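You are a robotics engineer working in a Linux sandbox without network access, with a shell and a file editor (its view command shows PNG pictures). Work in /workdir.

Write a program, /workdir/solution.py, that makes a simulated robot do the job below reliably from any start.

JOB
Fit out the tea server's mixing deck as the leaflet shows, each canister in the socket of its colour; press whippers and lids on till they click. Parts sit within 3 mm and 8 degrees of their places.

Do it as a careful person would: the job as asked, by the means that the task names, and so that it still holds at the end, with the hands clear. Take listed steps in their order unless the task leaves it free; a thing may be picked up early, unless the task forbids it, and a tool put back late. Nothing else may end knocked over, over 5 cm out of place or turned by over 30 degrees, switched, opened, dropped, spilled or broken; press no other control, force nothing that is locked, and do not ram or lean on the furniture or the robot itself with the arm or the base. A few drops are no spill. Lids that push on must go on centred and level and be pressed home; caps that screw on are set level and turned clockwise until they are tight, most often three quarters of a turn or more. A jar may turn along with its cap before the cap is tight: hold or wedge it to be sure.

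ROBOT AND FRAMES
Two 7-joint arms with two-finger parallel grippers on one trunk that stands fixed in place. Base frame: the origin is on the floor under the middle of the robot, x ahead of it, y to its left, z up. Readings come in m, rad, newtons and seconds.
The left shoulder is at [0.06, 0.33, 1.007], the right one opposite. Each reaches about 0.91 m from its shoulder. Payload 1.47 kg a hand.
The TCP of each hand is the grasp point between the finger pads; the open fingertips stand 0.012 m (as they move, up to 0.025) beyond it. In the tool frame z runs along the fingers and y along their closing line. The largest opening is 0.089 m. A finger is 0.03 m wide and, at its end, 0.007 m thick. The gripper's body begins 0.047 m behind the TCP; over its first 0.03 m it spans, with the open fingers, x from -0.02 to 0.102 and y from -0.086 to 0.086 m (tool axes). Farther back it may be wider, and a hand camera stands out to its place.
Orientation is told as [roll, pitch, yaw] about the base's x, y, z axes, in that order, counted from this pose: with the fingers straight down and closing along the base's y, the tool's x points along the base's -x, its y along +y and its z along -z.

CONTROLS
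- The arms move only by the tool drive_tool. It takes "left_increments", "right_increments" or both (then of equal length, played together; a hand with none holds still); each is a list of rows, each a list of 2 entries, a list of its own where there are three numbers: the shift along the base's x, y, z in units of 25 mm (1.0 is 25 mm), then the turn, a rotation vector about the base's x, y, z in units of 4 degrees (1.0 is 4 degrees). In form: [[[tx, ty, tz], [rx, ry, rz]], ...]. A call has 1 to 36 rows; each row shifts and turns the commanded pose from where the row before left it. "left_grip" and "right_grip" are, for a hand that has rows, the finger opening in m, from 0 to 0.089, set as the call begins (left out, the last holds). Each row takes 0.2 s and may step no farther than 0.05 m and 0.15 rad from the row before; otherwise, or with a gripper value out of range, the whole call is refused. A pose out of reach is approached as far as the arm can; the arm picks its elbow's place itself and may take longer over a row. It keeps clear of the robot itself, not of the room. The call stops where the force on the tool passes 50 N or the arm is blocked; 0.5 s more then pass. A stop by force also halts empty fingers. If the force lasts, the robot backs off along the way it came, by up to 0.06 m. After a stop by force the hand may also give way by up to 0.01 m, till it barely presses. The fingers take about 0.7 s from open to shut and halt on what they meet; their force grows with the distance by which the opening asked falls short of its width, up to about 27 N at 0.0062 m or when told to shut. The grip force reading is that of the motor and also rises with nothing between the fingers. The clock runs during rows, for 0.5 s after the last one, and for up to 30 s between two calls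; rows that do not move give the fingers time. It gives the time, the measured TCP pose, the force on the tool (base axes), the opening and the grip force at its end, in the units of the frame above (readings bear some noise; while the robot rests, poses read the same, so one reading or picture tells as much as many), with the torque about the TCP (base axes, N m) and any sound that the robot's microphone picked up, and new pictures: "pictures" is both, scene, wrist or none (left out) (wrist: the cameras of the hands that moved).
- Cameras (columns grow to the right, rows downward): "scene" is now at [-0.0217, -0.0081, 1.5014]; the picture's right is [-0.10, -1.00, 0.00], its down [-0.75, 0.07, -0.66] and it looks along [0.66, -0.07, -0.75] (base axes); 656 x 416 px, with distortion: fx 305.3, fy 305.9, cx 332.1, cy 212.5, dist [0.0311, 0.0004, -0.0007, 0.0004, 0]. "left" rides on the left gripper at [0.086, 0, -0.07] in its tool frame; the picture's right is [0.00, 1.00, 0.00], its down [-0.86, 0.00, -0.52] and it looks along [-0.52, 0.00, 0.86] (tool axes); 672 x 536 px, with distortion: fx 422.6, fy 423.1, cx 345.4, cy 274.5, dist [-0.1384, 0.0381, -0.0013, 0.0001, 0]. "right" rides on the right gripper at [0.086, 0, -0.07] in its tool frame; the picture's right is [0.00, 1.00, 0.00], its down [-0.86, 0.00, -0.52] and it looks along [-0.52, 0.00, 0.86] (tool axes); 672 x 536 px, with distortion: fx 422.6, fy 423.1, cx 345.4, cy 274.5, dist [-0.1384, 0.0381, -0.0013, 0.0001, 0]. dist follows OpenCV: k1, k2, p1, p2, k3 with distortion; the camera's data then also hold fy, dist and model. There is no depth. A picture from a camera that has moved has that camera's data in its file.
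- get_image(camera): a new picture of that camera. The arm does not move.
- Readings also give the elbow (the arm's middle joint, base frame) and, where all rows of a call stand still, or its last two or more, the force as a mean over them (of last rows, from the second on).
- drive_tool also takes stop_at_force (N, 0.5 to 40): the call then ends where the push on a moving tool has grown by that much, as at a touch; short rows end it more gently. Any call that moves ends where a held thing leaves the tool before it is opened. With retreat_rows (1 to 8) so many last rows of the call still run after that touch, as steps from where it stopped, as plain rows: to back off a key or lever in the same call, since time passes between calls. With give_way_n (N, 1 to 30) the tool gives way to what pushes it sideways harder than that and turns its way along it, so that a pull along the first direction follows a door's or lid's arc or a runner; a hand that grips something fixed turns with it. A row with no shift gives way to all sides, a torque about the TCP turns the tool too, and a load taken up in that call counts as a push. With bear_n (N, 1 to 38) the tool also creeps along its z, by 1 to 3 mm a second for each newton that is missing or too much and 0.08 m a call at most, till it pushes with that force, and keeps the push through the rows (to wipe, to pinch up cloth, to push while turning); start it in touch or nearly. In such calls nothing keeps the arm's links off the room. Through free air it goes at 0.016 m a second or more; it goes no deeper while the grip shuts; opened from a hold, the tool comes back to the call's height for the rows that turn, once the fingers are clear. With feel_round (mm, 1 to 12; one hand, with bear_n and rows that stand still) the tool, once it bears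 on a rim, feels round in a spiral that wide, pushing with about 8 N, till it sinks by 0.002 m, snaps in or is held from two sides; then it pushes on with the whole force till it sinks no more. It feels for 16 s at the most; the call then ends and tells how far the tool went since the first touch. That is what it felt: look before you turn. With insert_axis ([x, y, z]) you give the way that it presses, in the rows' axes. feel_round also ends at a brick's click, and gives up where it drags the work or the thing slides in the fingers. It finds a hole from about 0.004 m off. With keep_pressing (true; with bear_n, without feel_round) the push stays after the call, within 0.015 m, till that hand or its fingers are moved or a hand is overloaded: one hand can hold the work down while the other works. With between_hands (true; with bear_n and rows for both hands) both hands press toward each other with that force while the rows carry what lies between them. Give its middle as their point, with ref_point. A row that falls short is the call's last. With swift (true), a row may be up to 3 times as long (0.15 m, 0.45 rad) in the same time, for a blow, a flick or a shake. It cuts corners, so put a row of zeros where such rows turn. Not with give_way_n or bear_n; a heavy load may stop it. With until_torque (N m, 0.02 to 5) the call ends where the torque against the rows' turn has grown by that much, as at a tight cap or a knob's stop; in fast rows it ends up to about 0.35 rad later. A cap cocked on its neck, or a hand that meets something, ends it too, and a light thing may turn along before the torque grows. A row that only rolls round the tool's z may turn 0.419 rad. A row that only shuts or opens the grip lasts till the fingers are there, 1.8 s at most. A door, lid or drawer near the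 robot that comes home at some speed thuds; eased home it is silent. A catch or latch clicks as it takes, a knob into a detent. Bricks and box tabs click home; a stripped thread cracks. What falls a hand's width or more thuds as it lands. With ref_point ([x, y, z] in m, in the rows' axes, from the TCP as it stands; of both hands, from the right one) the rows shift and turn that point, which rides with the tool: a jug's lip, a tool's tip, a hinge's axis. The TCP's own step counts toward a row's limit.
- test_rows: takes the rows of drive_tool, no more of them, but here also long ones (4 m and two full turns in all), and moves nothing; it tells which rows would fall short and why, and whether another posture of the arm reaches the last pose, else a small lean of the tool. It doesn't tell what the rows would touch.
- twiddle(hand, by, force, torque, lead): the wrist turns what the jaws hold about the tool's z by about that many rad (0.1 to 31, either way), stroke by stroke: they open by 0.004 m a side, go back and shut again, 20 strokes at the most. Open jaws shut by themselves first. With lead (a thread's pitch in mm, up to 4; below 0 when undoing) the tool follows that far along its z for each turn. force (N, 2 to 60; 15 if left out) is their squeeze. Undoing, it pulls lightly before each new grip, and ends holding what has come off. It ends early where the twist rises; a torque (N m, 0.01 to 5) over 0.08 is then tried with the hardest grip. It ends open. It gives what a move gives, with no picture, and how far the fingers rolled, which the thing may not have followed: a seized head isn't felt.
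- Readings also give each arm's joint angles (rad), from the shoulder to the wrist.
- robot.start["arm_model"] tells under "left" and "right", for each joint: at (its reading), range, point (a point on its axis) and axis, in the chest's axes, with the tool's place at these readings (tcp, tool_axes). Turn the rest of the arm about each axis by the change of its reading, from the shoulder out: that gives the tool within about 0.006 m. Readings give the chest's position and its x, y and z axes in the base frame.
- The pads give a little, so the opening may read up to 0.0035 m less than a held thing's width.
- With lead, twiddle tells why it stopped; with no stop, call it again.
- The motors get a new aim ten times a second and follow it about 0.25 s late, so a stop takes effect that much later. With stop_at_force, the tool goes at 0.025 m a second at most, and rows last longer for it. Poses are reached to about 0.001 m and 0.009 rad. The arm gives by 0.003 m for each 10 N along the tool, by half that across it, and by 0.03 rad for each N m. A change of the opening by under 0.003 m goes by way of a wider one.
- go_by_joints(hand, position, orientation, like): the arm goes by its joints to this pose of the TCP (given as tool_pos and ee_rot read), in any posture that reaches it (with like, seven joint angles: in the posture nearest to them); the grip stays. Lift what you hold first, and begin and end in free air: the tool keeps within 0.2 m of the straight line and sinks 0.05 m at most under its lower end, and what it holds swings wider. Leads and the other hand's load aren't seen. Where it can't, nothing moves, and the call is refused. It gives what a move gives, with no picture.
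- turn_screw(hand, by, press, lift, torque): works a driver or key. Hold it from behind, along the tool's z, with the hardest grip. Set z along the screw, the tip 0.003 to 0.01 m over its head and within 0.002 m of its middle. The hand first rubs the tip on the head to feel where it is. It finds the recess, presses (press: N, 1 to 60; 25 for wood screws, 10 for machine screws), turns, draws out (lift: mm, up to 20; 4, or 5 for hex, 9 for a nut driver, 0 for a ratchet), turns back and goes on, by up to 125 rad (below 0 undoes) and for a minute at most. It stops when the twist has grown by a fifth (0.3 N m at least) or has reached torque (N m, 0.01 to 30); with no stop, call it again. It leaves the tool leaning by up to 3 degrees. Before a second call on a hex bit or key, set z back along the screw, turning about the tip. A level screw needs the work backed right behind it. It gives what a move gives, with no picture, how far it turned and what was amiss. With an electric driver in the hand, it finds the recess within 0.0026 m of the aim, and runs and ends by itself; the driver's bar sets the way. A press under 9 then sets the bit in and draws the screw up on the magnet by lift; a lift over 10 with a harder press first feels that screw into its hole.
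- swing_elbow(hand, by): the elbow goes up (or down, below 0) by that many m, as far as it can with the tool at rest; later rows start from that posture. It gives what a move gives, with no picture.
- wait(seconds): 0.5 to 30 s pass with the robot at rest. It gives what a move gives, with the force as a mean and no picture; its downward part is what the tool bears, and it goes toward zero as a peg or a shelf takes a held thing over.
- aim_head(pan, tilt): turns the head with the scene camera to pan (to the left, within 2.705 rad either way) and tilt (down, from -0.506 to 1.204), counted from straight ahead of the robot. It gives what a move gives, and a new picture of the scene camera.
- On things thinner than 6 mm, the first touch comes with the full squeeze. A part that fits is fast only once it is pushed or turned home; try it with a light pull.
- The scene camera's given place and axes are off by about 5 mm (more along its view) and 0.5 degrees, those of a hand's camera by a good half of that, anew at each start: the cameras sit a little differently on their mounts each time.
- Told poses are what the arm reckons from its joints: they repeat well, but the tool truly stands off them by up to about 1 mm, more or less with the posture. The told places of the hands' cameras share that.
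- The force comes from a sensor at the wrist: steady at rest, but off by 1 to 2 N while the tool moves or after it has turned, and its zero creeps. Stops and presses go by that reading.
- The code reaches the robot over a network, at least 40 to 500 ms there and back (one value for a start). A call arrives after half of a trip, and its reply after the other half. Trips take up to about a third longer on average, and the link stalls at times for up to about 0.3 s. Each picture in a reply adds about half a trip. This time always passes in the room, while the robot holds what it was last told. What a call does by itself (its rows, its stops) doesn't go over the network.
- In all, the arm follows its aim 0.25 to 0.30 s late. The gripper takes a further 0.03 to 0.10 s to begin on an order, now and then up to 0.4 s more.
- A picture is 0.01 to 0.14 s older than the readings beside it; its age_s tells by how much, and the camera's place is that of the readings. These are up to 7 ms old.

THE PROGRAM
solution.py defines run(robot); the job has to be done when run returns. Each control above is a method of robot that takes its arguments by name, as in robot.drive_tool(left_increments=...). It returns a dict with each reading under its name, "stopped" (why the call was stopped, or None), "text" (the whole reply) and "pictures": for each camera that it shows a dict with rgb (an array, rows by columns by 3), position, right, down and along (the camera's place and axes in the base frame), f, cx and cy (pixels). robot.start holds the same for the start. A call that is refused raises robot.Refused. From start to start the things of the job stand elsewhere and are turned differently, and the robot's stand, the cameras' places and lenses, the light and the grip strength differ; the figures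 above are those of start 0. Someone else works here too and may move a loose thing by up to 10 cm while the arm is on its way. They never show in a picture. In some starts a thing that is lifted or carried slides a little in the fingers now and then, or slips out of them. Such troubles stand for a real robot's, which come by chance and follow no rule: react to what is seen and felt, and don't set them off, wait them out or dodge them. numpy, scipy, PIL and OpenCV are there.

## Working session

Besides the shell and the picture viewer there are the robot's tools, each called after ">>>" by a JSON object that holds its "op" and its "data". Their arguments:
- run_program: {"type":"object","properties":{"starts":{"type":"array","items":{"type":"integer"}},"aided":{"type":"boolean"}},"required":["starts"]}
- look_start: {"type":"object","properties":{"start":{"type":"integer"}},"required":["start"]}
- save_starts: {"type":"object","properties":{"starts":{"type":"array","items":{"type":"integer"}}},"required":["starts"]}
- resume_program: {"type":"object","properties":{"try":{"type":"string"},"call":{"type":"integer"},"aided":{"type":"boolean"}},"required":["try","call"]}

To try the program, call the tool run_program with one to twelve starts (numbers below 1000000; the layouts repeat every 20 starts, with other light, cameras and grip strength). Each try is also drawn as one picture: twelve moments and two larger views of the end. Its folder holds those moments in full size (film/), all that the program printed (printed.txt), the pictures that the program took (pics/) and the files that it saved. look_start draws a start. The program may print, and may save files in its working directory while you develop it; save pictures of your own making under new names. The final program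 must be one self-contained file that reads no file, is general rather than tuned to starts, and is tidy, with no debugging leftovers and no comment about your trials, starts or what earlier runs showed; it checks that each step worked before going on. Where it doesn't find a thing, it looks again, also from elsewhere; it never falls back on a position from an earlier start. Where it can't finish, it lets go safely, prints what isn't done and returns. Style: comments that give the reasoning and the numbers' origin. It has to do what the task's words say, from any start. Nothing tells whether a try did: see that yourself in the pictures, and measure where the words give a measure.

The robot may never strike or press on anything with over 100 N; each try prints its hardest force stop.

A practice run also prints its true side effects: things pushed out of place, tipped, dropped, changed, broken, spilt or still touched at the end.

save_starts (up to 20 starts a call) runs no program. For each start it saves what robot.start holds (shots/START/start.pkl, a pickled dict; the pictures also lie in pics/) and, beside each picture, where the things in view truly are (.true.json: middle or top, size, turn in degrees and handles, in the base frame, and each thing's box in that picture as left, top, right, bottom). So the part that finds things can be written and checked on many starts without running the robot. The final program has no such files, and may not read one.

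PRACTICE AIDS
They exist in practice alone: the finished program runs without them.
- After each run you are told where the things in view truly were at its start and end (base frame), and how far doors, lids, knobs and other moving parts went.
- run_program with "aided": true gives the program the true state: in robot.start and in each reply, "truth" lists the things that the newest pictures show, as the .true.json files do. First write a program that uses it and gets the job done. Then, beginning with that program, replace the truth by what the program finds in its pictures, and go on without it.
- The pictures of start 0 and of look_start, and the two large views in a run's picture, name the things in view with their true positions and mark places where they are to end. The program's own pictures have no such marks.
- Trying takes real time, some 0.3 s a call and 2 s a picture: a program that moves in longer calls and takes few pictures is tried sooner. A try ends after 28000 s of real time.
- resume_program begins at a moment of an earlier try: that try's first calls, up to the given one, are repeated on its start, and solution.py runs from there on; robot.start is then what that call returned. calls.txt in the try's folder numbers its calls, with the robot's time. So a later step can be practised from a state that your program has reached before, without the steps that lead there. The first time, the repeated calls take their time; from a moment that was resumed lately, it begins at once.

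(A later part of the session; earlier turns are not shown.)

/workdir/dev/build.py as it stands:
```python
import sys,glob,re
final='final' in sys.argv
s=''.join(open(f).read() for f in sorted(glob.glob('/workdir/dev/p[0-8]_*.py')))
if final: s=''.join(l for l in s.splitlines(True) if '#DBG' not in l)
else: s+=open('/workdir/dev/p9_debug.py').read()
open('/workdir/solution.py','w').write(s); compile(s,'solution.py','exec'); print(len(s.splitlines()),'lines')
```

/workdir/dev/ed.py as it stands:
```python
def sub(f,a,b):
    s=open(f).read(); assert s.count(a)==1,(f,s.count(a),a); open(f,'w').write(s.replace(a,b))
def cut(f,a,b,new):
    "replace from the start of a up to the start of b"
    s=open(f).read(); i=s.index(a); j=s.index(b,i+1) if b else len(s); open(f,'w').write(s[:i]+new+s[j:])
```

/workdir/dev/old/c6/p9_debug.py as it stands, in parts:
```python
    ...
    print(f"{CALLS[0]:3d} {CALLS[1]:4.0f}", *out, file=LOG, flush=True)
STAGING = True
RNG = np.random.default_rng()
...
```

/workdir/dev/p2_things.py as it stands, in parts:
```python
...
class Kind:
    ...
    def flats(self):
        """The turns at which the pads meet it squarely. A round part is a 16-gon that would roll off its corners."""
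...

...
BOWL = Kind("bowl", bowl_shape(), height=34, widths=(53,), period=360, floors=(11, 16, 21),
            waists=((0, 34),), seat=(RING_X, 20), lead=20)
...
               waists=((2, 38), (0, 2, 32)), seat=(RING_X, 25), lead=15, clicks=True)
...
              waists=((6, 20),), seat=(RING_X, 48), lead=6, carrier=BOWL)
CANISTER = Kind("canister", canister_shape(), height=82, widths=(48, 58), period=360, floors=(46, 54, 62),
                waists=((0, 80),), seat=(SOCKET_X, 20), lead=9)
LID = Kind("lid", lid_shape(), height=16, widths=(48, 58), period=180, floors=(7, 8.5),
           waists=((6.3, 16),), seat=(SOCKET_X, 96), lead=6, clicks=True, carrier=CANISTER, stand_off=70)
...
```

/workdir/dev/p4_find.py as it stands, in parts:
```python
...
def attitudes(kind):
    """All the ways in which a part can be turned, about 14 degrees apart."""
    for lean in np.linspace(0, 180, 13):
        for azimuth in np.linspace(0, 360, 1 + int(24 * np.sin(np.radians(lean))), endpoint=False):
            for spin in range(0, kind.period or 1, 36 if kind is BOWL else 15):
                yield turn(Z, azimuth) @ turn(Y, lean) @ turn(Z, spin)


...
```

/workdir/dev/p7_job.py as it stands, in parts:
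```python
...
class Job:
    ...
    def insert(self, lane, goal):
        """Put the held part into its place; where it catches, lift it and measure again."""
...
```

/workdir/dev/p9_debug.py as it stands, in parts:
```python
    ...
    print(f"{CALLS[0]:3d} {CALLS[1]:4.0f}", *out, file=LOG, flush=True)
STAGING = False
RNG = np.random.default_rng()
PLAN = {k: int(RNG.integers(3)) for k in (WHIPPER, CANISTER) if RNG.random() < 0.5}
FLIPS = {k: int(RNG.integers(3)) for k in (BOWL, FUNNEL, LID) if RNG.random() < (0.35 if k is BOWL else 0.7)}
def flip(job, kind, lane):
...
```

>>> {"op": "run_program", "data": {"starts": [234,241,109,300,301,302]}}

```text
start 234: the program ran to its end; ended at 540 s after 263 calls; force stops 0; side effects: none; picture: runs/024_start234/film.png
truly, at the start (base frame, m): mixing deck middle [0.687, -0.032, 0.77], turned -90.0 degrees; mixing bowl middle [0.566, -0.203, 0.767], turned -90.0 degrees; blue funnel middle [0.659, -0.204, 0.76], turned -90.0 degrees; green canister middle [0.588, 0.219, 0.791], turned -90.0 degrees; mixing bowl middle [0.565, -0.285, 0.767], turned -90.0 degrees; blue funnel middle [0.658, -0.286, 0.76], turned -90.0 degrees; brown canister middle [0.588, 0.301, 0.791], turned -90.0 degrees; mixing bowl middle [0.565, -0.367, 0.767], turned -90.0 degrees; blue funnel middle [0.658, -0.368, 0.76], turned -90.0 degrees; red canister middle [0.587, 0.137, 0.791], turned -90.0 degrees; yellow whipper middle [0.73, -0.204, 0.769], turned -90.0 degrees; canister lid middle [0.723, 0.136, 0.758], turned -90.0 degrees; yellow whipper middle [0.729, -0.286, 0.769], turned -90.0 degrees; canister lid middle [0.723, 0.218, 0.758], turned -90.0 degrees; yellow whipper middle [0.729, -0.368, 0.769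], turned -90.0 degrees; canister lid middle [0.724, 0.3, 0.758], turned -90.0 degrees
truly, at the end (base frame, m): mixing deck middle [0.687, -0.032, 0.77], turned -90.0 degrees; mixing bowl middle [0.642, 0.046, 0.787], turned -90.0 degrees; blue funnel middle [0.652, 0.046, 0.808], turned -90.0 degrees; green canister middle [0.704, 0.046, 0.811], turned -90.0 degrees; mixing bowl middle [0.642, -0.031, 0.787], turned -90.0 degrees; blue funnel middle [0.651, -0.031, 0.808], turned -91.0 degrees; brown canister middle [0.703, -0.033, 0.811], turned -90.0 degrees; mixing bowl middle [0.641, -0.109, 0.787], turned -91.0 degrees; blue funnel middle [0.651, -0.11, 0.808], turned -91.0 degrees; red canister middle [0.704, -0.11, 0.811], turned -90.0 degrees; yellow whipper middle [0.651, 0.046, 0.795], turned -90.0 degrees; canister lid middle [0.729, 0.046, 0.854], turned -90.0 degrees; yellow whipper middle [0.65, -0.032, 0.795], turned -90.0 degrees; canister lid middle [0.73, -0.11, 0.854], turned -90.0 degrees; yellow whipper middle [0.65, -0.11, 0.795], turned -90.0 degrees; canister lid middle [0.729, -0.033, 0.854], turned -90.0 degrees
Trouble: the lid has slid in the fingers
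All parts are fitted.

start 241: the program ran to its end; ended at 777 s after 338 calls; force stops 0; side effects: none; picture: runs/024_start241/film.png
truly, at the start (base frame, m): mixing deck middle [0.691, -0.016, 0.77], turned -91.0 degrees; mixing bowl middle [0.566, -0.186, 0.767], turned -91.0 degrees; blue funnel middle [0.659, -0.188, 0.76], turned -91.0 degrees; green canister middle [0.594, 0.236, 0.791], turned -91.0 degrees; mixing bowl middle [0.565, -0.268, 0.767], turned -91.0 degrees; blue funnel middle [0.658, -0.27, 0.76], turned -91.0 degrees; brown canister middle [0.596, 0.318, 0.791], turned -91.0 degrees; mixing bowl middle [0.564, -0.35, 0.767], turned -91.0 degrees; blue funnel middle [0.657, -0.352, 0.76], turned -91.0 degrees; red canister middle [0.593, 0.154, 0.791], turned -91.0 degrees; yellow whipper middle [0.73, -0.189, 0.769], turned -91.0 degrees; canister lid middle [0.728, 0.151, 0.758], turned -91.0 degrees; yellow whipper middle [0.729, -0.271, 0.769], turned -91.0 degrees; canister lid middle [0.73, 0.233, 0.758], turned -91.0 degrees; yellow whipper middle [0.728, -0.353, 0.769], turned -91.0 degrees; canister lid middle [0.731, 0.315, 0.758], turned -91.0 degrees
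truly, at the end (base frame, m): mixing deck middle [0.691, -0.016, 0.77], turned -91.0 degrees; mixing bowl middle [0.647, 0.063, 0.787], turned -92.0 degrees; blue funnel middle [0.655, 0.063, 0.808], turned -93.0 degrees; green canister middle [0.709, 0.062, 0.811], turned -91.0 degrees; mixing bowl middle [0.644, -0.015, 0.787], turned -91.0 degrees; blue funnel middle [0.654, -0.015, 0.808], turned -92.0 degrees; brown canister middle [0.708, -0.017, 0.811], turned -91.0 degrees; mixing bowl middle [0.643, -0.093, 0.787], turned -91.0 degrees; blue funnel middle [0.652, -0.092, 0.808], turned -93.0 degrees; red canister middle [0.705, -0.094, 0.811], turned -91.0 degrees; yellow whipper middle [0.655, 0.062, 0.795], turned -92.0 degrees; canister lid middle [0.735, 0.061, 0.854], turned -91.0 degrees; yellow whipper middle [0.654, -0.015, 0.795], turned -92.0 degrees; canister lid middle [0.731, -0.095, 0.854], turned -91.0 degrees; yellow whipper middle [0.652, -0.093, 0.795], turned -92.0 degrees; canister lid middle [0.733, -0.018, 0.854], turned -91.0 degrees
Trouble: the bowl has slid in the fingers
Trouble: the canister slipped out of the right hand
Trouble: the canister slipped out of the right hand
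All parts are fitted.

start 109: the program ran to its end; ended at 539 s after 269 calls; force stops 0; side effects: none; picture: runs/024_start109/film.png
truly, at the start (base frame, m): mixing deck middle [0.684, -0.01, 0.77], turned -89.0 degrees; mixing bowl middle [0.565, -0.184, 0.767], turned -89.0 degrees; blue funnel middle [0.658, -0.183, 0.76], turned -89.0 degrees; green canister middle [0.579, 0.238, 0.791], turned -89.0 degrees; mixing bowl middle [0.566, -0.266, 0.767], turned -89.0 degrees; blue funnel middle [0.659, -0.265, 0.76], turned -89.0 degrees; brown canister middle [0.578, 0.32, 0.791], turned -89.0 degrees; mixing bowl middle [0.568, -0.348, 0.767], turned -89.0 degrees; blue funnel middle [0.661, -0.347, 0.76], turned -89.0 degrees; red canister middle [0.581, 0.156, 0.791], turned -89.0 degrees; yellow whipper middle [0.729, -0.181, 0.769], turned -89.0 degrees; canister lid middle [0.716, 0.158, 0.758], turned -89.0 degrees; yellow whipper middle [0.73, -0.263, 0.769], turned -89.0 degrees; canister lid middle [0.715, 0.24, 0.758], turned -89.0 degrees; yellow whipper middle [0.732, -0.345, 0.769], turned -89.0 degrees; canister lid middle [0.714, 0.322, 0.758], turned -89.0 degrees
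truly, at the end (base frame, m): mixing deck middle [0.684, -0.01, 0.77], turned -89.0 degrees; mixing bowl middle [0.637, 0.068, 0.787], turned -91.0 degrees; blue funnel middle [0.646, 0.067, 0.808], turned -90.0 degrees; green canister middle [0.699, 0.069, 0.811], turned -89.0 degrees; mixing bowl middle [0.638, -0.011, 0.787], turned -89.0 degrees; blue funnel middle [0.648, -0.011, 0.808], turned -89.0 degrees; brown canister middle [0.699, -0.01, 0.811], turned -89.0 degrees; mixing bowl middle [0.639, -0.089, 0.787], turned -88.0 degrees; blue funnel middle [0.649, -0.088, 0.808], turned -67.0 degrees; red canister middle [0.702, -0.088, 0.811], turned -89.0 degrees; yellow whipper middle [0.646, 0.067, 0.795], turned -89.0 degrees; canister lid middle [0.724, 0.069, 0.854], turned -89.0 degrees; yellow whipper middle [0.647, -0.011, 0.795], turned -89.0 degrees; canister lid middle [0.727, -0.087, 0.854], turned -89.0 degrees; yellow whipper middle [0.648, -0.089, 0.795], turned -89.0 degrees; canister lid middle [0.725, -0.009, 0.854], turned -89.0 degrees
Trouble: the funnel slipped out of the right hand
All parts are fitted.

start 300: the program ran to its end; ended at 452 s after 249 calls; force stops 0; side effects: none; picture: runs/024_start300/film.png
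truly, at the start (base frame, m): mixing deck middle [0.695, -0.03, 0.77], turned -90.0 degrees; mixing bowl middle [0.574, -0.202, 0.767], turned -90.0 degrees; blue funnel middle [0.667, -0.202, 0.76], turned -90.0 degrees; green canister middle [0.594, 0.22, 0.791], turned -90.0 degrees; mixing bowl middle [0.574, -0.284, 0.767], turned -90.0 degrees; blue funnel middle [0.667, -0.284, 0.76], turned -90.0 degrees; brown canister middle [0.594, 0.302, 0.791], turned -90.0 degrees; mixing bowl middle [0.574, -0.366, 0.767], turned -90.0 degrees; blue funnel middle [0.667, -0.366, 0.76], turned -90.0 degrees; red canister middle [0.594, 0.138, 0.791], turned -90.0 degrees; yellow whipper middle [0.738, -0.202, 0.769], turned -90.0 degrees; canister lid middle [0.73, 0.138, 0.758], turned -90.0 degrees; yellow whipper middle [0.738, -0.284, 0.769], turned -90.0 degrees; canister lid middle [0.73, 0.22, 0.758], turned -90.0 degrees; yellow whipper middle [0.738, -0.366, 0.769], turned -90.0 degrees; canister lid middle [0.73, 0.302, 0.758], turned -90.0 degrees
truly, at the end (base frame, m): mixing deck middle [0.695, -0.03, 0.77], turned -90.0 degrees; mixing bowl middle [0.649, 0.048, 0.787], turned -90.0 degrees; blue funnel middle [0.658, 0.049, 0.808], turned -90.0 degrees; green canister middle [0.712, 0.049, 0.811], turned -90.0 degrees; mixing bowl middle [0.65, -0.03, 0.787], turned -89.0 degrees; blue funnel middle [0.66, -0.03, 0.808], turned -89.0 degrees; brown canister middle [0.712, -0.029, 0.811], turned -90.0 degrees; mixing bowl middle [0.65, -0.108, 0.787], turned -89.0 degrees; blue funnel middle [0.659, -0.108, 0.808], turned -90.0 degrees; red canister middle [0.712, -0.108, 0.811], turned -90.0 degrees; yellow whipper middle [0.658, 0.048, 0.795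], turned -90.0 degrees; canister lid middle [0.738, 0.049, 0.854], turned -90.0 degrees; yellow whipper middle [0.658, -0.03, 0.795], turned -90.0 degrees; canister lid middle [0.737, -0.108, 0.854], turned -90.0 degrees; yellow whipper middle [0.658, -0.108, 0.795], turned -90.0 degrees; canister lid middle [0.738, -0.029, 0.854], turned -90.0 degrees
All parts are fitted.

start 301: the program ran to its end; ended at 672 s after 305 calls; force stops 0; side effects: none; picture: runs/024_start301/film.png
truly, at the start (base frame, m): mixing deck middle [0.691, -0.016, 0.77], turned -91.0 degrees; mixing bowl middle [0.566, -0.186, 0.767], turned -91.0 degrees; blue funnel middle [0.659, -0.188, 0.76], turned -91.0 degrees; green canister middle [0.594, 0.236, 0.791], turned -91.0 degrees; mixing bowl middle [0.565, -0.268, 0.767], turned -91.0 degrees; blue funnel middle [0.658, -0.27, 0.76], turned -91.0 degrees; brown canister middle [0.596, 0.318, 0.791], turned -91.0 degrees; mixing bowl middle [0.564, -0.35, 0.767], turned -91.0 degrees; blue funnel middle [0.657, -0.352, 0.76], turned -91.0 degrees; red canister middle [0.593, 0.154, 0.791], turned -91.0 degrees; yellow whipper middle [0.73, -0.189, 0.769], turned -91.0 degrees; canister lid middle [0.728, 0.151, 0.758], turned -91.0 degrees; yellow whipper middle [0.729, -0.271, 0.769], turned -91.0 degrees; canister lid middle [0.73, 0.233, 0.758], turned -91.0 degrees; yellow whipper middle [0.728, -0.353, 0.769], turned -91.0 degrees; canister lid middle [0.731, 0.315, 0.758], turned -91.0 degrees
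truly, at the end (base frame, m): mixing deck middle [0.691, -0.016, 0.77], turned -91.0 degrees; mixing bowl middle [0.646, 0.062, 0.787], turned -91.0 degrees; blue funnel middle [0.656, 0.062, 0.808], turned -92.0 degrees; green canister middle [0.708, 0.061, 0.811], turned -91.0 degrees; mixing bowl middle [0.645, -0.016, 0.787], turned -90.0 degrees; blue funnel middle [0.654, -0.016, 0.808], turned -91.0 degrees; brown canister middle [0.707, -0.017, 0.811], turned -91.0 degrees; mixing bowl middle [0.644, -0.094, 0.787], turned -90.0 degrees; blue funnel middle [0.652, -0.094, 0.808], turned -91.0 degrees; red canister middle [0.706, -0.094, 0.811], turned -91.0 degrees; yellow whipper middle [0.655, 0.062, 0.795], turned -92.0 degrees; canister lid middle [0.733, 0.061, 0.854], turned -91.0 degrees; yellow whipper middle [0.652, -0.093, 0.795], turned -90.0 degrees; canister lid middle [0.731, -0.095, 0.854], turned -91.0 degrees; yellow whipper middle [0.654, -0.015, 0.795], turned -92.0 degrees; canister lid middle [0.732, -0.017, 0.854], turned -91.0 degrees
Trouble: the whipper slipped out of the right hand
Trouble: the funnel slipped out of the right hand
Trouble: the canister slipped out of the left hand
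All parts are fitted.

start 302: the program ran to its end; ended at 449 s after 242 calls; force stops 0; side effects: none; picture: runs/024_start302/film.png
truly, at the start (base frame, m): mixing deck middle [0.689, -0.025, 0.77], turned -91.0 degrees; mixing bowl middle [0.565, -0.195, 0.767], turned -91.0 degrees; blue funnel middle [0.658, -0.197, 0.76], turned -91.0 degrees; green canister middle [0.593, 0.226, 0.791], turned -91.0 degrees; mixing bowl middle [0.564, -0.277, 0.767], turned -91.0 degrees; blue funnel middle [0.657, -0.279, 0.76], turned -91.0 degrees; brown canister middle [0.595, 0.308, 0.791], turned -91.0 degrees; mixing bowl middle [0.563, -0.359, 0.767], turned -91.0 degrees; blue funnel middle [0.656, -0.361, 0.76], turned -91.0 degrees; red canister middle [0.592, 0.144, 0.791], turned -91.0 degrees; yellow whipper middle [0.729, -0.198, 0.769], turned -91.0 degrees; canister lid middle [0.727, 0.142, 0.758], turned -91.0 degrees; yellow whipper middle [0.728, -0.28, 0.769], turned -91.0 degrees; canister lid middle [0.729, 0.224, 0.758], turned -91.0 degrees; yellow whipper middle [0.727, -0.362, 0.769], turned -91.0 degrees; canister lid middle [0.73, 0.306, 0.758], turned -91.0 degrees
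truly, at the end (base frame, m): mixing deck middle [0.69, -0.025, 0.77], turned -91.0 degrees; mixing bowl middle [0.645, 0.053, 0.787], turned -92.0 degrees; blue funnel middle [0.654, 0.053, 0.808], turned -93.0 degrees; green canister middle [0.708, 0.053, 0.811], turned -91.0 degrees; mixing bowl middle [0.644, -0.024, 0.787], turned -92.0 degrees; blue funnel middle [0.653, -0.023, 0.808], turned -91.0 degrees; brown canister middle [0.707, -0.026, 0.811], turned -91.0 degrees; mixing bowl middle [0.643, -0.102, 0.787], turned -91.0 degrees; blue funnel middle [0.652, -0.102, 0.808], turned -93.0 degrees; red canister middle [0.705, -0.103, 0.811], turned -91.0 degrees; yellow whipper middle [0.654, 0.053, 0.795], turned -92.0 degrees; canister lid middle [0.734, 0.053, 0.854], turned -91.0 degrees; yellow whipper middle [0.653, -0.025, 0.795], turned -92.0 degrees; canister lid middle [0.73, -0.104, 0.854], turned -91.0 degrees; yellow whipper middle [0.651, -0.103, 0.795], turned -92.0 degrees; canister lid middle [0.732, -0.026, 0.854], turned -91.0 degrees
All parts are fitted.
```

```bash
cd /workdir && for d in runs/024_*; do echo "== $d"; grep -E "spin|TROUBLE|!!" $d/log.txt | grep -v "snap" | cut -c1-150; grep -A4 -E "== (whipper|funnel)" $d/log.txt | grep " grip" | awk '{printf "%s ",$4}'; echo; done
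```

```text
== runs/024_start109
 80  159 spin 3.00 0.57
 92  181 spin 1.50 0.63
104  202 spin 0.00 0.67
141  265 !! None stopped in row 15 (right hand): the held thing left the tool; the commanded pose is now the measured one
141  265 TROUBLE the funnel slipped out of the right hand
12.90 12.90 12.90 53.10 52.90 52.90 53.10 
== runs/024_start234
 79  155 spin 0.00 0.48
 91  176 spin 0.00 0.48
103  199 spin 1.50 0.44
211  385 TROUBLE the lid has slid in the fingers
12.80 12.80 12.80 52.80 52.80 53.20 
== runs/024_start241
 66  125 TROUBLE the bowl has slid in the fingers
108  233 spin 0.00 0.49
120  252 spin 0.00 0.63
132  274 spin 0.00 0.51
184  352 !! None stopped in row 10 (right hand): the held thing left the tool; the commanded pose is now the measured one
184  352 TROUBLE the canister slipped out of the right hand
234  532 !! None stopped in row 8 (right hand): the held thing left the tool; the commanded pose is now the measured one
234  532 TROUBLE the canister slipped out of the right hand
12.70 12.70 12.70 53.20 53.20 53.20 
== runs/024_start300
 80  146 spin 0.00 0.51
 92  166 spin 3.00 0.45
105  187 spin 0.00 0.45
12.70 12.70 12.70 52.90 52.90 52.90 
== runs/024_start301
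 78  158 spin 0.00 0.49
 89  180 !! None stopped in row 11 (right hand): the held thing left the tool; the commanded pose is now the measured one
 89  180 TROUBLE the whipper slipped out of the right hand
112  244 spin -3.00 0.55
124  266 spin -22.50 0.52
126  269 spin 0.00 0.56
163  332 !! None stopped in row 15 (right hand): the held thing left the tool; the commanded pose is now the measured one
163  332 TROUBLE the funnel slipped out of the right hand
228  475 !! None stopped in row 11 (left hand): the held thing left the tool; the commanded pose is now the measured one
228  475 TROUBLE the canister slipped out of the left hand
12.70 12.70 12.70 12.70 53.30 53.30 52.70 52.70 
== runs/024_start302
 84  157 spin -1.50 0.34
 96  177 spin -1.50 0.44
108  198 spin -1.50 0.45
12.90 12.90 12.90 53.00 52.60 52.60 
```

View /workdir/runs/024_start301/film.png

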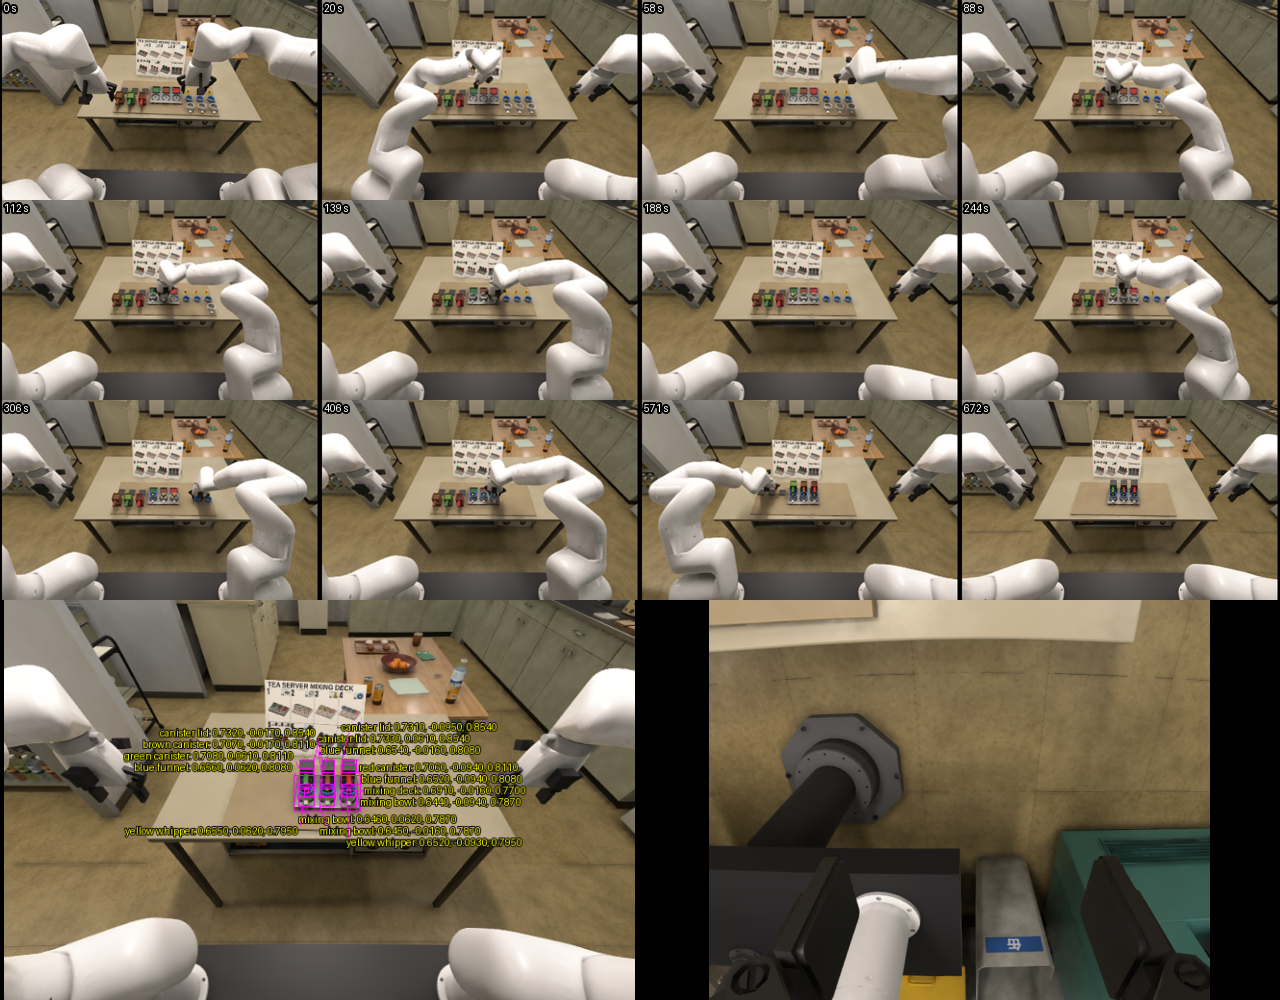

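```bash
cd /workdir/dev && python3 build.py final && cp ../solution.py old/final_b.py && awk 'length>120' ../solution.py | wc -l; grep -nE "DBG|note\(|STATE|pickle|open\(|keep_look|stage\(|flip\(" ../solution.py; python3 -m pyflakes ../solution.py 2>&1 | head; diff old/final_a.py old/final_b.py; cat end23.py
```

```text
1915 lines
0
python3.13: No module named pyflakes
323a324,333
> def vane_shape():
>     """The upper edges of the whipper's eight vanes."""
>     shape = Shape(*whipper_shape().solids, spacing=0.8)
>     for angle in range(0, 360, 45):
>         out, side = turn(Z, angle)[:3, :2].T
>         for face in (side, -side):
>             shape.line(8 * out + 0.7 * face + 6 * Z, 14.5 * out + 0.7 * face + 6 * Z, face, Z)
>     return shape
> 
> 
372c382,387
<         return np.arange(0, 360, 90) if len(self.widths) == 2 else np.arange(11.25 if self.period else 0, 360, 22.5)
---
>         return np.arange(0, 360, 90) if len(self.widths) == 2 else np.arange(11.25, 360, 22.5)
> 
>     @property
>     def step(self):
>         """Degrees between the turns in which it is fitted; for round things, those between a whipper's vanes."""
>         return self.period or 45
375c390
< DECK = deck_shape()
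---
> DECK, VANES = deck_shape(), vane_shape()
379c394
< WHIPPER = Kind("whipper", whipper_shape(), height=39, widths=(13,), period=0, floors=(19, 23, 27),
---
> WHIPPER = Kind("whipper", whipper_shape(), height=39, widths=(12.8,), period=0, floors=(19, 23, 27),
381c396
< FUNNEL = Kind("funnel", funnel_shape(), height=20, widths=(54,), period=0, floors=(7, 9),
---
> FUNNEL = Kind("funnel", funnel_shape(), height=20, widths=(53,), period=0, floors=(7, 9),
812a828,842
> def spin_of(view, pose):
>     """How far a whipper is turned from pose. It can roll between the pads, which only its vanes show."""
>     def clearness(angle):
>         turned = pose @ turn(Z, angle)
>         edges = view.edges_of(VANES, turned)
>         if len(edges) < 12:
>             return 0.0
>         _, strength = view.nearest_edge(*view.across(turned, edges), np.full(len(edges), 0.8))
>         return np.mean(strength / (strength + 2 * EDGE_STRENGTH))
> 
>     # Beside the vanes the clearness is about 0.15; on them, their angle is good to 3 degrees.
>     best = max(span(22.5, 1.5), key=clearness)
>     return best if clearness(best) > 0.3 and abs(best) > 3 else 0.0
> 
> 
1206c1236
<     return [pose @ turn(Z, angle) for angle in np.arange(0, 360, kind.period or 22.5)]
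---
>     return [pose @ turn(Z, angle) for angle in range(0, 360, kind.step)]
1211c1241
<     return pose @ turn(Z, angle - wrapped(angle, kind.period) if kind.period else angle)
---
>     return pose @ turn(Z, angle - wrapped(angle, kind.step))
1599c1629,1630
<         part.pose, hand.hold = fit.pose, inverse(hand.pose) @ fit.pose
---
>         part.pose = fit.pose @ turn(Z, spin_of(view, fit.pose) if part.kind is WHIPPER else 0)
>         hand.hold = inverse(hand.pose) @ part.pose
import numpy as np
# reported end poses (mm, degrees): deck | 3 bowls | 3 funnels | green, brown, red canister | 3 whippers | 3 lids
T='''230 682 -54 -90|636 23 -90 636 -55 -89 637 -133 -89|646 23 -89 646 -54 -90 646 -134 -90|698 24 -90 699 -54 -89 700 -132 -90|644 23 -90 645 -55 -89 645 -133 -89|724 25 -89 724 -54 -90 725 -132 -90
231 692 -10 -91|647 68 -91 647 -10 -90 646 -88 -91|657 67 -91 655 -10 -94 655 -88 -92|709 68 -90 709 -10 -91 708 -88 -91|656 68 -91 655 -10 -92 654 -88 -91|734 68 -91 735 -11 -91 734 -88 -91
232 690 -51 -90|645 27 -91 644 -51 -90 643 -129 -91|655 26 -91 654 -51 -91 652 -129 -91|707 27 -90 707 -50 -90 707 -129 -90|653 27 -90 653 -51 -90 653 -129 -90|733 27 -90 732 -51 -90 732 -129 -90
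233 693 -35 -91|649 44 -91 648 -35 -91 647 -113 -90|658 43 -92 657 -35 -91 656 -114 -91|711 43 -91 710 -35 -91 709 -114 -91|657 43 -91 656 -35 -91 655 -113 -91|737 43 -91 736 -35 -91 735 -114 -90
234 687 -32 -90|642 46 -90 641 -31 -92 641 -110 -92|652 46 -91 650 -32 -92 651 -110 -92|704 47 -90 704 -32 -90 704 -110 -90|651 46 -101 650 -32 -90 650 -110 -91|730 47 -90 729 -33 -90 730 -110 -90
235 683 -36 -91|639 42 -91 638 -36 -91 637 -113 -92|648 42 -91 646 -36 -94 646 -114 -93|702 42 -91 700 -37 -91 699 -114 -91|647 42 -92 646 -36 -92 645 -114 -92|727 42 -91 725 -38 -91 725 -115 -91
236 686 -4 -90|642 75 -90 641 -3 -91 640 -82 -90|651 74 -91 650 -3 -91 649 -82 -96|704 74 -90 703 -3 -90 703 -81 -90|650 75 -91 649 -3 -91 649 -81 -91|729 74 -90 729 -3 -90 728 -81 -90
237 695 -30 -90|649 48 -90 650 -30 -90 649 -108 -90|658 48 -90 660 -30 -91 659 -109 -93|712 49 -90 712 -30 -90 712 -107 -90|658 48 -90 658 -30 -90 658 -108 -90|738 48 -90 737 -30 -90 737 -107 -90
238 687 -32 -89|639 45 -88 642 -33 -86 643 -111 -89|649 45 -87 652 -32 -87 653 -111 -88|703 46 -89 704 -32 -88 705 -109 -89|648 45 -88 650 -33 -88 652 -111 -87|728 47 -88 729 -31 -88 731 -109 -89
239 691 -72 -90|646 6 -90 646 -72 -90 646 -150 -89|656 6 -90 656 -72 -90 655 -150 -90|708 7 -90 708 -72 -90 708 -149 -90|654 6 -90 654 -72 -90 654 -150 -90|733 7 -90 733 -72 -90 733 -149 -90
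240 695 -30 -90|650 48 -91 650 -30 -91 650 -108 -90|659 48 -91 658 -30 -90 658 -108 -90|712 48 -90 712 -29 -90 712 -109 -90|658 48 -90 658 -30 -90 658 -108 -90|738 48 -90 738 -30 -90 738 -109 -90
241 691 -16 -91|646 63 -92 645 -15 -91 644 -94 -90|656 63 -92 653 -15 -92 653 -94 -94|709 62 -91 707 -16 -91 706 -94 -91|655 63 -92 654 -15 -103 652 -93 -92|734 62 -91 733 -16 -91 731 -94 -91'''
for l in T.splitlines():
    g=[np.array(x.split(),float) for x in l.split('|')]; st,x,y,a=g[0]; c,s=np.cos(np.radians(a+90)),np.sin(np.radians(a+90)); out=[]
    for n,px,v in zip(('bowl','funnel','can','whip','lid'),(-46,-37,16.5,-37,42),g[1:]):
        v=v.reshape(3,3); P=np.array([[x+c*px-s*py,y+s*px+c*py] for py in (78,0,-78)])
        out.append(f'{n} {np.linalg.norm(v[:,:2]-P,axis=1).max():.1f}mm {np.abs(v[:,2]-a).max():.0f}deg')
    print(int(st),' | '.join(out))
```

```bash
cd /workdir/dev && cat t32.py; sed -n '/TROUBLE the whipper/,/== whipper 2/p' ../runs/024_start301/log.txt | cut -c1-190 | head -50
```

```text
"""chains of rescues from made-up resting poses"""
from t24 import *
solution.note=lambda *a:None
def scene(kind,n,rng):
    B=Bench(shift(.69,rng.uniform(-.06,-.005),.75)); home={BOWL:(-112,-172,-82),FUNNEL:(-28,-172,-82),WHIPPER:(43,-172,-82),CANISTER:(-75.5,168,82),LID:(35,168,82)}
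    for k in LEAFLET_ORDER:
        for i in range(3):
            j,me=LEAFLET_ORDER.index(k),LEAFLET_ORDER.index(kind)
            if j<me or (j==me and i<n):
                lane=2-i if k in(CANISTER,LID) else i; B.parts.append(Part(k,B.seat(k,lane),lane=lane))
            elif not(j==me and i==n):
                x,y,d=home[k]; B.parts.append(Part(k,B.deck@shift(x*MM,(y+d*i)*MM)))
    x,y,d=home[kind]; return B,B.deck@shift(x*MM,(y+d*n)*MM)
def drop(kind,pose,level):
    return shift(z=level-apply(pose,kind.shape.skeleton)[:,2].min())@pose
def settle(kind,pose,B):
    l=lean_of(pose); c=apply(pose,kind.shape.bounds.middle)
    want=0 if l<30 else 180 if l>{BOWL:120,FUNNEL:103,LID:101}.get(kind,150) else 105 if kind is WHIPPER else 90
    ax=unit(np.cross(Z,pose[:3,2])) if l>.1 else X
    p=turn(ax,want-l)@pose
    if want==90 and len(kind.widths)==2:
        a=np.degrees(np.arctan2(p[2,1],p[2,0])); p=p@turn(Z,wrapped(a,90))
    return drop(kind,shift(*c-apply(p,kind.shape.bounds.middle))@p,B.level)
seed=int(sys.argv[1]); rng=np.random.default_rng(seed)
for trial in range(int(sys.argv[2])):
    kind=[BOWL,FUNNEL,LID,LID,FUNNEL,CANISTER,WHIPPER][trial%7]; B,h=scene(kind,int(rng.integers(3)),rng)
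    lean={BOWL:[90,180],WHIPPER:[105],FUNNEL:[90,180,180],CANISTER:[90],LID:[90,180,180]}[kind]; lean=rng.choice(lean)
    for _ in range(500):
        spin=rng.choice([90,180,270] if lean==90 else [0,90]) if kind is not CANISTER else rng.choice([0,90,270])
        p=turn(Z,rng.uniform(0,360))@turn(Y,lean)@turn(Z,spin); c=h[:3,3]+[rng.uniform(-.04,.09),rng.uniform(-.02,.14)*-np.sign(h[1,3]),0]
        p=drop(kind,shift(*c-apply(p,kind.shape.bounds.middle))@p,B.level)
        if are_apart([(kind.shape,p)],B.things(),1*MM): break
    else: continue
    part=Part(kind,p); B.parts.append(part); H=[Hand(R,'left'),Hand(R,'right')]; out=[]
    for step in range(7):
        leg=plan_rescue(B,H,part)
        if not leg: out.append('NO LEG'); break
        out.append(f'{leg.part.kind.name[:3] if leg.part is not part else ""}{lean_of(leg.goal):.0f}({leg.cost:.0f})'); leg.part.pose=settle(leg.part.kind,leg.goal,B); leg.part.lane=None
        if not B.strays(): break
    else: out.append('LOOP')
    print(seed,trial,kind.name,lean,spin,(apply(inverse(B.deck),c)[:2]*1e3).round(),'u',p[:2,2].round(1),*out,flush=True)
 89  180 TROUBLE the whipper slipped out of the right hand
 92  183 find whipper 0.80 [719.7 -235.5 773.1] 0.98 0.94 0.99 <722.0 -242.9 749.4 y0.0 l0.1>
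103  212 examine [722.0 -242.9 749.7] 4
103  212 fallen whipper 0.95 0.94 130.68 <722.0 -243.2 751.4 y154.3 l0.5> [721.8 -243.1 770.6]
105  230 inspect deck 0.98 0.69 [-0.2 0.3 1.1 0.7 4.9 0.0]
105  230 inspect bowl 1 0.80 0.93 0.82 [-0.1 0.1 0.4]
105  230 inspect bowl 2 1.00 0.83 -0.32 [0.1 -0.2 0.2]
105  230 == whipper 1 right 1.17 34.80 <726 -352 796 h-11 t10> <651 -14 821 h-12 t10>
107  234 resight 0.95 0.94 [-0.3 -0.9 0.7 0.0]
109  238 resight 0.96 0.94 [0.1 1.1 0.5 0.0]
110  239 grip 12.70 [0.1 -0.2 0.1]
112  244 held 0.76 [-1.1 -1.7 -0.6 -0.4 0.4 -0.3] 0.78 [-6.4 -0.6 10.8 0.0 261.1 -0.0]
112  244 hold 0.76 0.62 [-1.1 -1.7 -0.6 -0.4 0.4 -0.3]
112  244 spin -3.00 0.55
112  244 seat 0.99 0.62 [-0.1 -0.1 0.4 -0.2]
114  251 !! snap stopped in row 11 (right hand): the force on the tool changed by as much as was asked; the commanded pose now lies on the row's line, as far along as the tool g
114  251 push 6 [-0.4 0.7 1.2] [0.9 2.9 0.5] ['snap']
117  253 check 0.97 0.76 [-0.2 -0.4 0.7 2.5 -1.8 0.0]
117  253 == whipper 2 right 0.61 34.80 <719 -244 796 h8 t10> <650 -92 821 h-12 t10>
```

```bash
cd /workdir/dev && python3 - <<'EOF'
import sys; sys.path.insert(0,'/workdir/dev')
from ed import *
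sub('p4_find.py','''    """All the ways in which a part can be turned, about 14 degrees apart."""
    for lean''','''    """All the ways in which a part can be turned, about 14 degrees apart. A round one lies on a flat."""
    spins = range(0, kind.period, 36 if kind is BOWL else 15) or kind.flats[:1]
    for lean''')
sub('p4_find.py','''            for spin in range(0, kind.period or 1, 36 if kind is BOWL else 15):
''','''            for spin in spins:
''')
EOF
python3 build.py
sed -e 's/kind=\[BOWL,FUNNEL,LID,LID,FUNNEL,CANISTER,WHIPPER\]\[trial%7\]/kind=[FUNNEL,WHIPPER][trial%2]/' -e 's/@turn(Z,spin);/@turn(Z,spin+OFF);/' -e 's/^seed=/OFF=float(sys.argv[3]); seed=/' t32.py > t48.py
(python3 t48.py 3 24 11.25 > /tmp/o1.txt &  python3 t48.py 3 24 0 > /tmp/o0.txt; wait); paste <(cut -c1-90 /tmp/o1.txt) <(sed 's/.*\] //' /tmp/o0.txt)
```

```text
2026 lines
3 0 funnel 90 90 [ -56. -287.] u [-0.9 -0.5] 15(24)	15(24)
3 1 whipper 105 0 [  18. -293.] u [-0.1 -1. ] 10(32)	10(33)
3 2 funnel 180 90 [  46. -176.] u [ 0. -0.] 95(74) 10(26)	95(74) 10(26)
3 3 whipper 105 90 [  22. -162.] u [-1.   0.1] 90(56) 15(46)	90(55) 15(29)
3 4 funnel 180 90 [   5. -210.] u [-0.  0.] 95(74) 15(30)	95(73) 15(30)
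3 5 whipper 105 90 [128. -92.] u [0.5 0.8] 90(69) 10(29)	90(72) 10(29)
3 6 funnel 180 90 [ -61. -297.] u [ 0. -0.] 95(72) 15(29)	95(72) 15(29)
3 7 whipper 105 0 [ 115. -336.] u [0.2 0.9] 15(46)	90(70) 15(28)
3 8 funnel 180 0 [  24. -184.] u [-0. -0.] 95(74) 10(27)	95(74) 10(27)
3 9 whipper 105 0 [  75. -160.] u [-1.  -0.1] 15(44)	90(58) 15(44)
3 10 funnel 180 0 [   1. -159.] u [0. 0.] 95(74) 10(27)	95(74) 10(27)
3 11 whipper 105 90 [ 121. -129.] u [-0.7  0.7] 15(36)	90(58) 15(42)
3 12 funnel 180 90 [ -57. -165.] u [-0. -0.] 95(74) 10(27)	95(75) 10(27)
3 13 whipper 105 90 [  46. -242.] u [-0.5 -0.8] 15(31)	15(41)
3 14 funnel 180 0 [ -32. -220.] u [0. 0.] 95(73) 20(24)	95(73) 20(24)
3 15 whipper 105 90 [ 133. -169.] u [ 0.7 -0.6] 90(82) 15(32)	90(77) 15(32)
3 16 funnel 90 270 [   8. -328.] u [0.9 0.3] 20(28)	20(28)
3 17 whipper 105 0 [  34. -249.] u [ 0.6 -0.8] 15(41)	90(68) 15(33)
3 18 funnel 90 90 [ -28. -214.] u [-0.3 -1. ] 20(22)	20(23)
3 19 whipper 105 90 [  70. -248.] u [ 0.2 -0.9] 15(45)	10(31)
3 20 funnel 180 90 [ -50. -174.] u [ 0. -0.] 95(74) 20(28)	95(75) 20(28)
3 21 whipper 105 0 [  53. -250.] u [-0.1  1. ] 10(34)	15(42)
3 22 funnel 180 0 [  26. -272.] u [-0. -0.] 95(72) 20(37)	95(73) 20(37)
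3 23 whipper 105 90 [  76. -311.] u [-0.9  0.4] 15(41)	15(42)
```

```bash
cd /workdir/dev && cp p9_debug.py old/p9_keep.py && python3 - <<'EOF'
import sys; sys.path.insert(0,'/workdir/dev')
from ed import *
sub('p9_debug.py','STAGING = False','STAGING = True')
sub('p9_debug.py','for k in (WHIPPER, CANISTER) if RNG.random() < 0.5}','for k in (WHIPPER,)}')
sub('p9_debug.py','for k in (BOWL, FUNNEL, LID) if RNG.random() < (0.35 if k is BOWL else 0.7)}','for k in (FUNNEL,) if RNG.random() < 0.6}')
EOF
python3 build.py
```

```text
2026 lines
```

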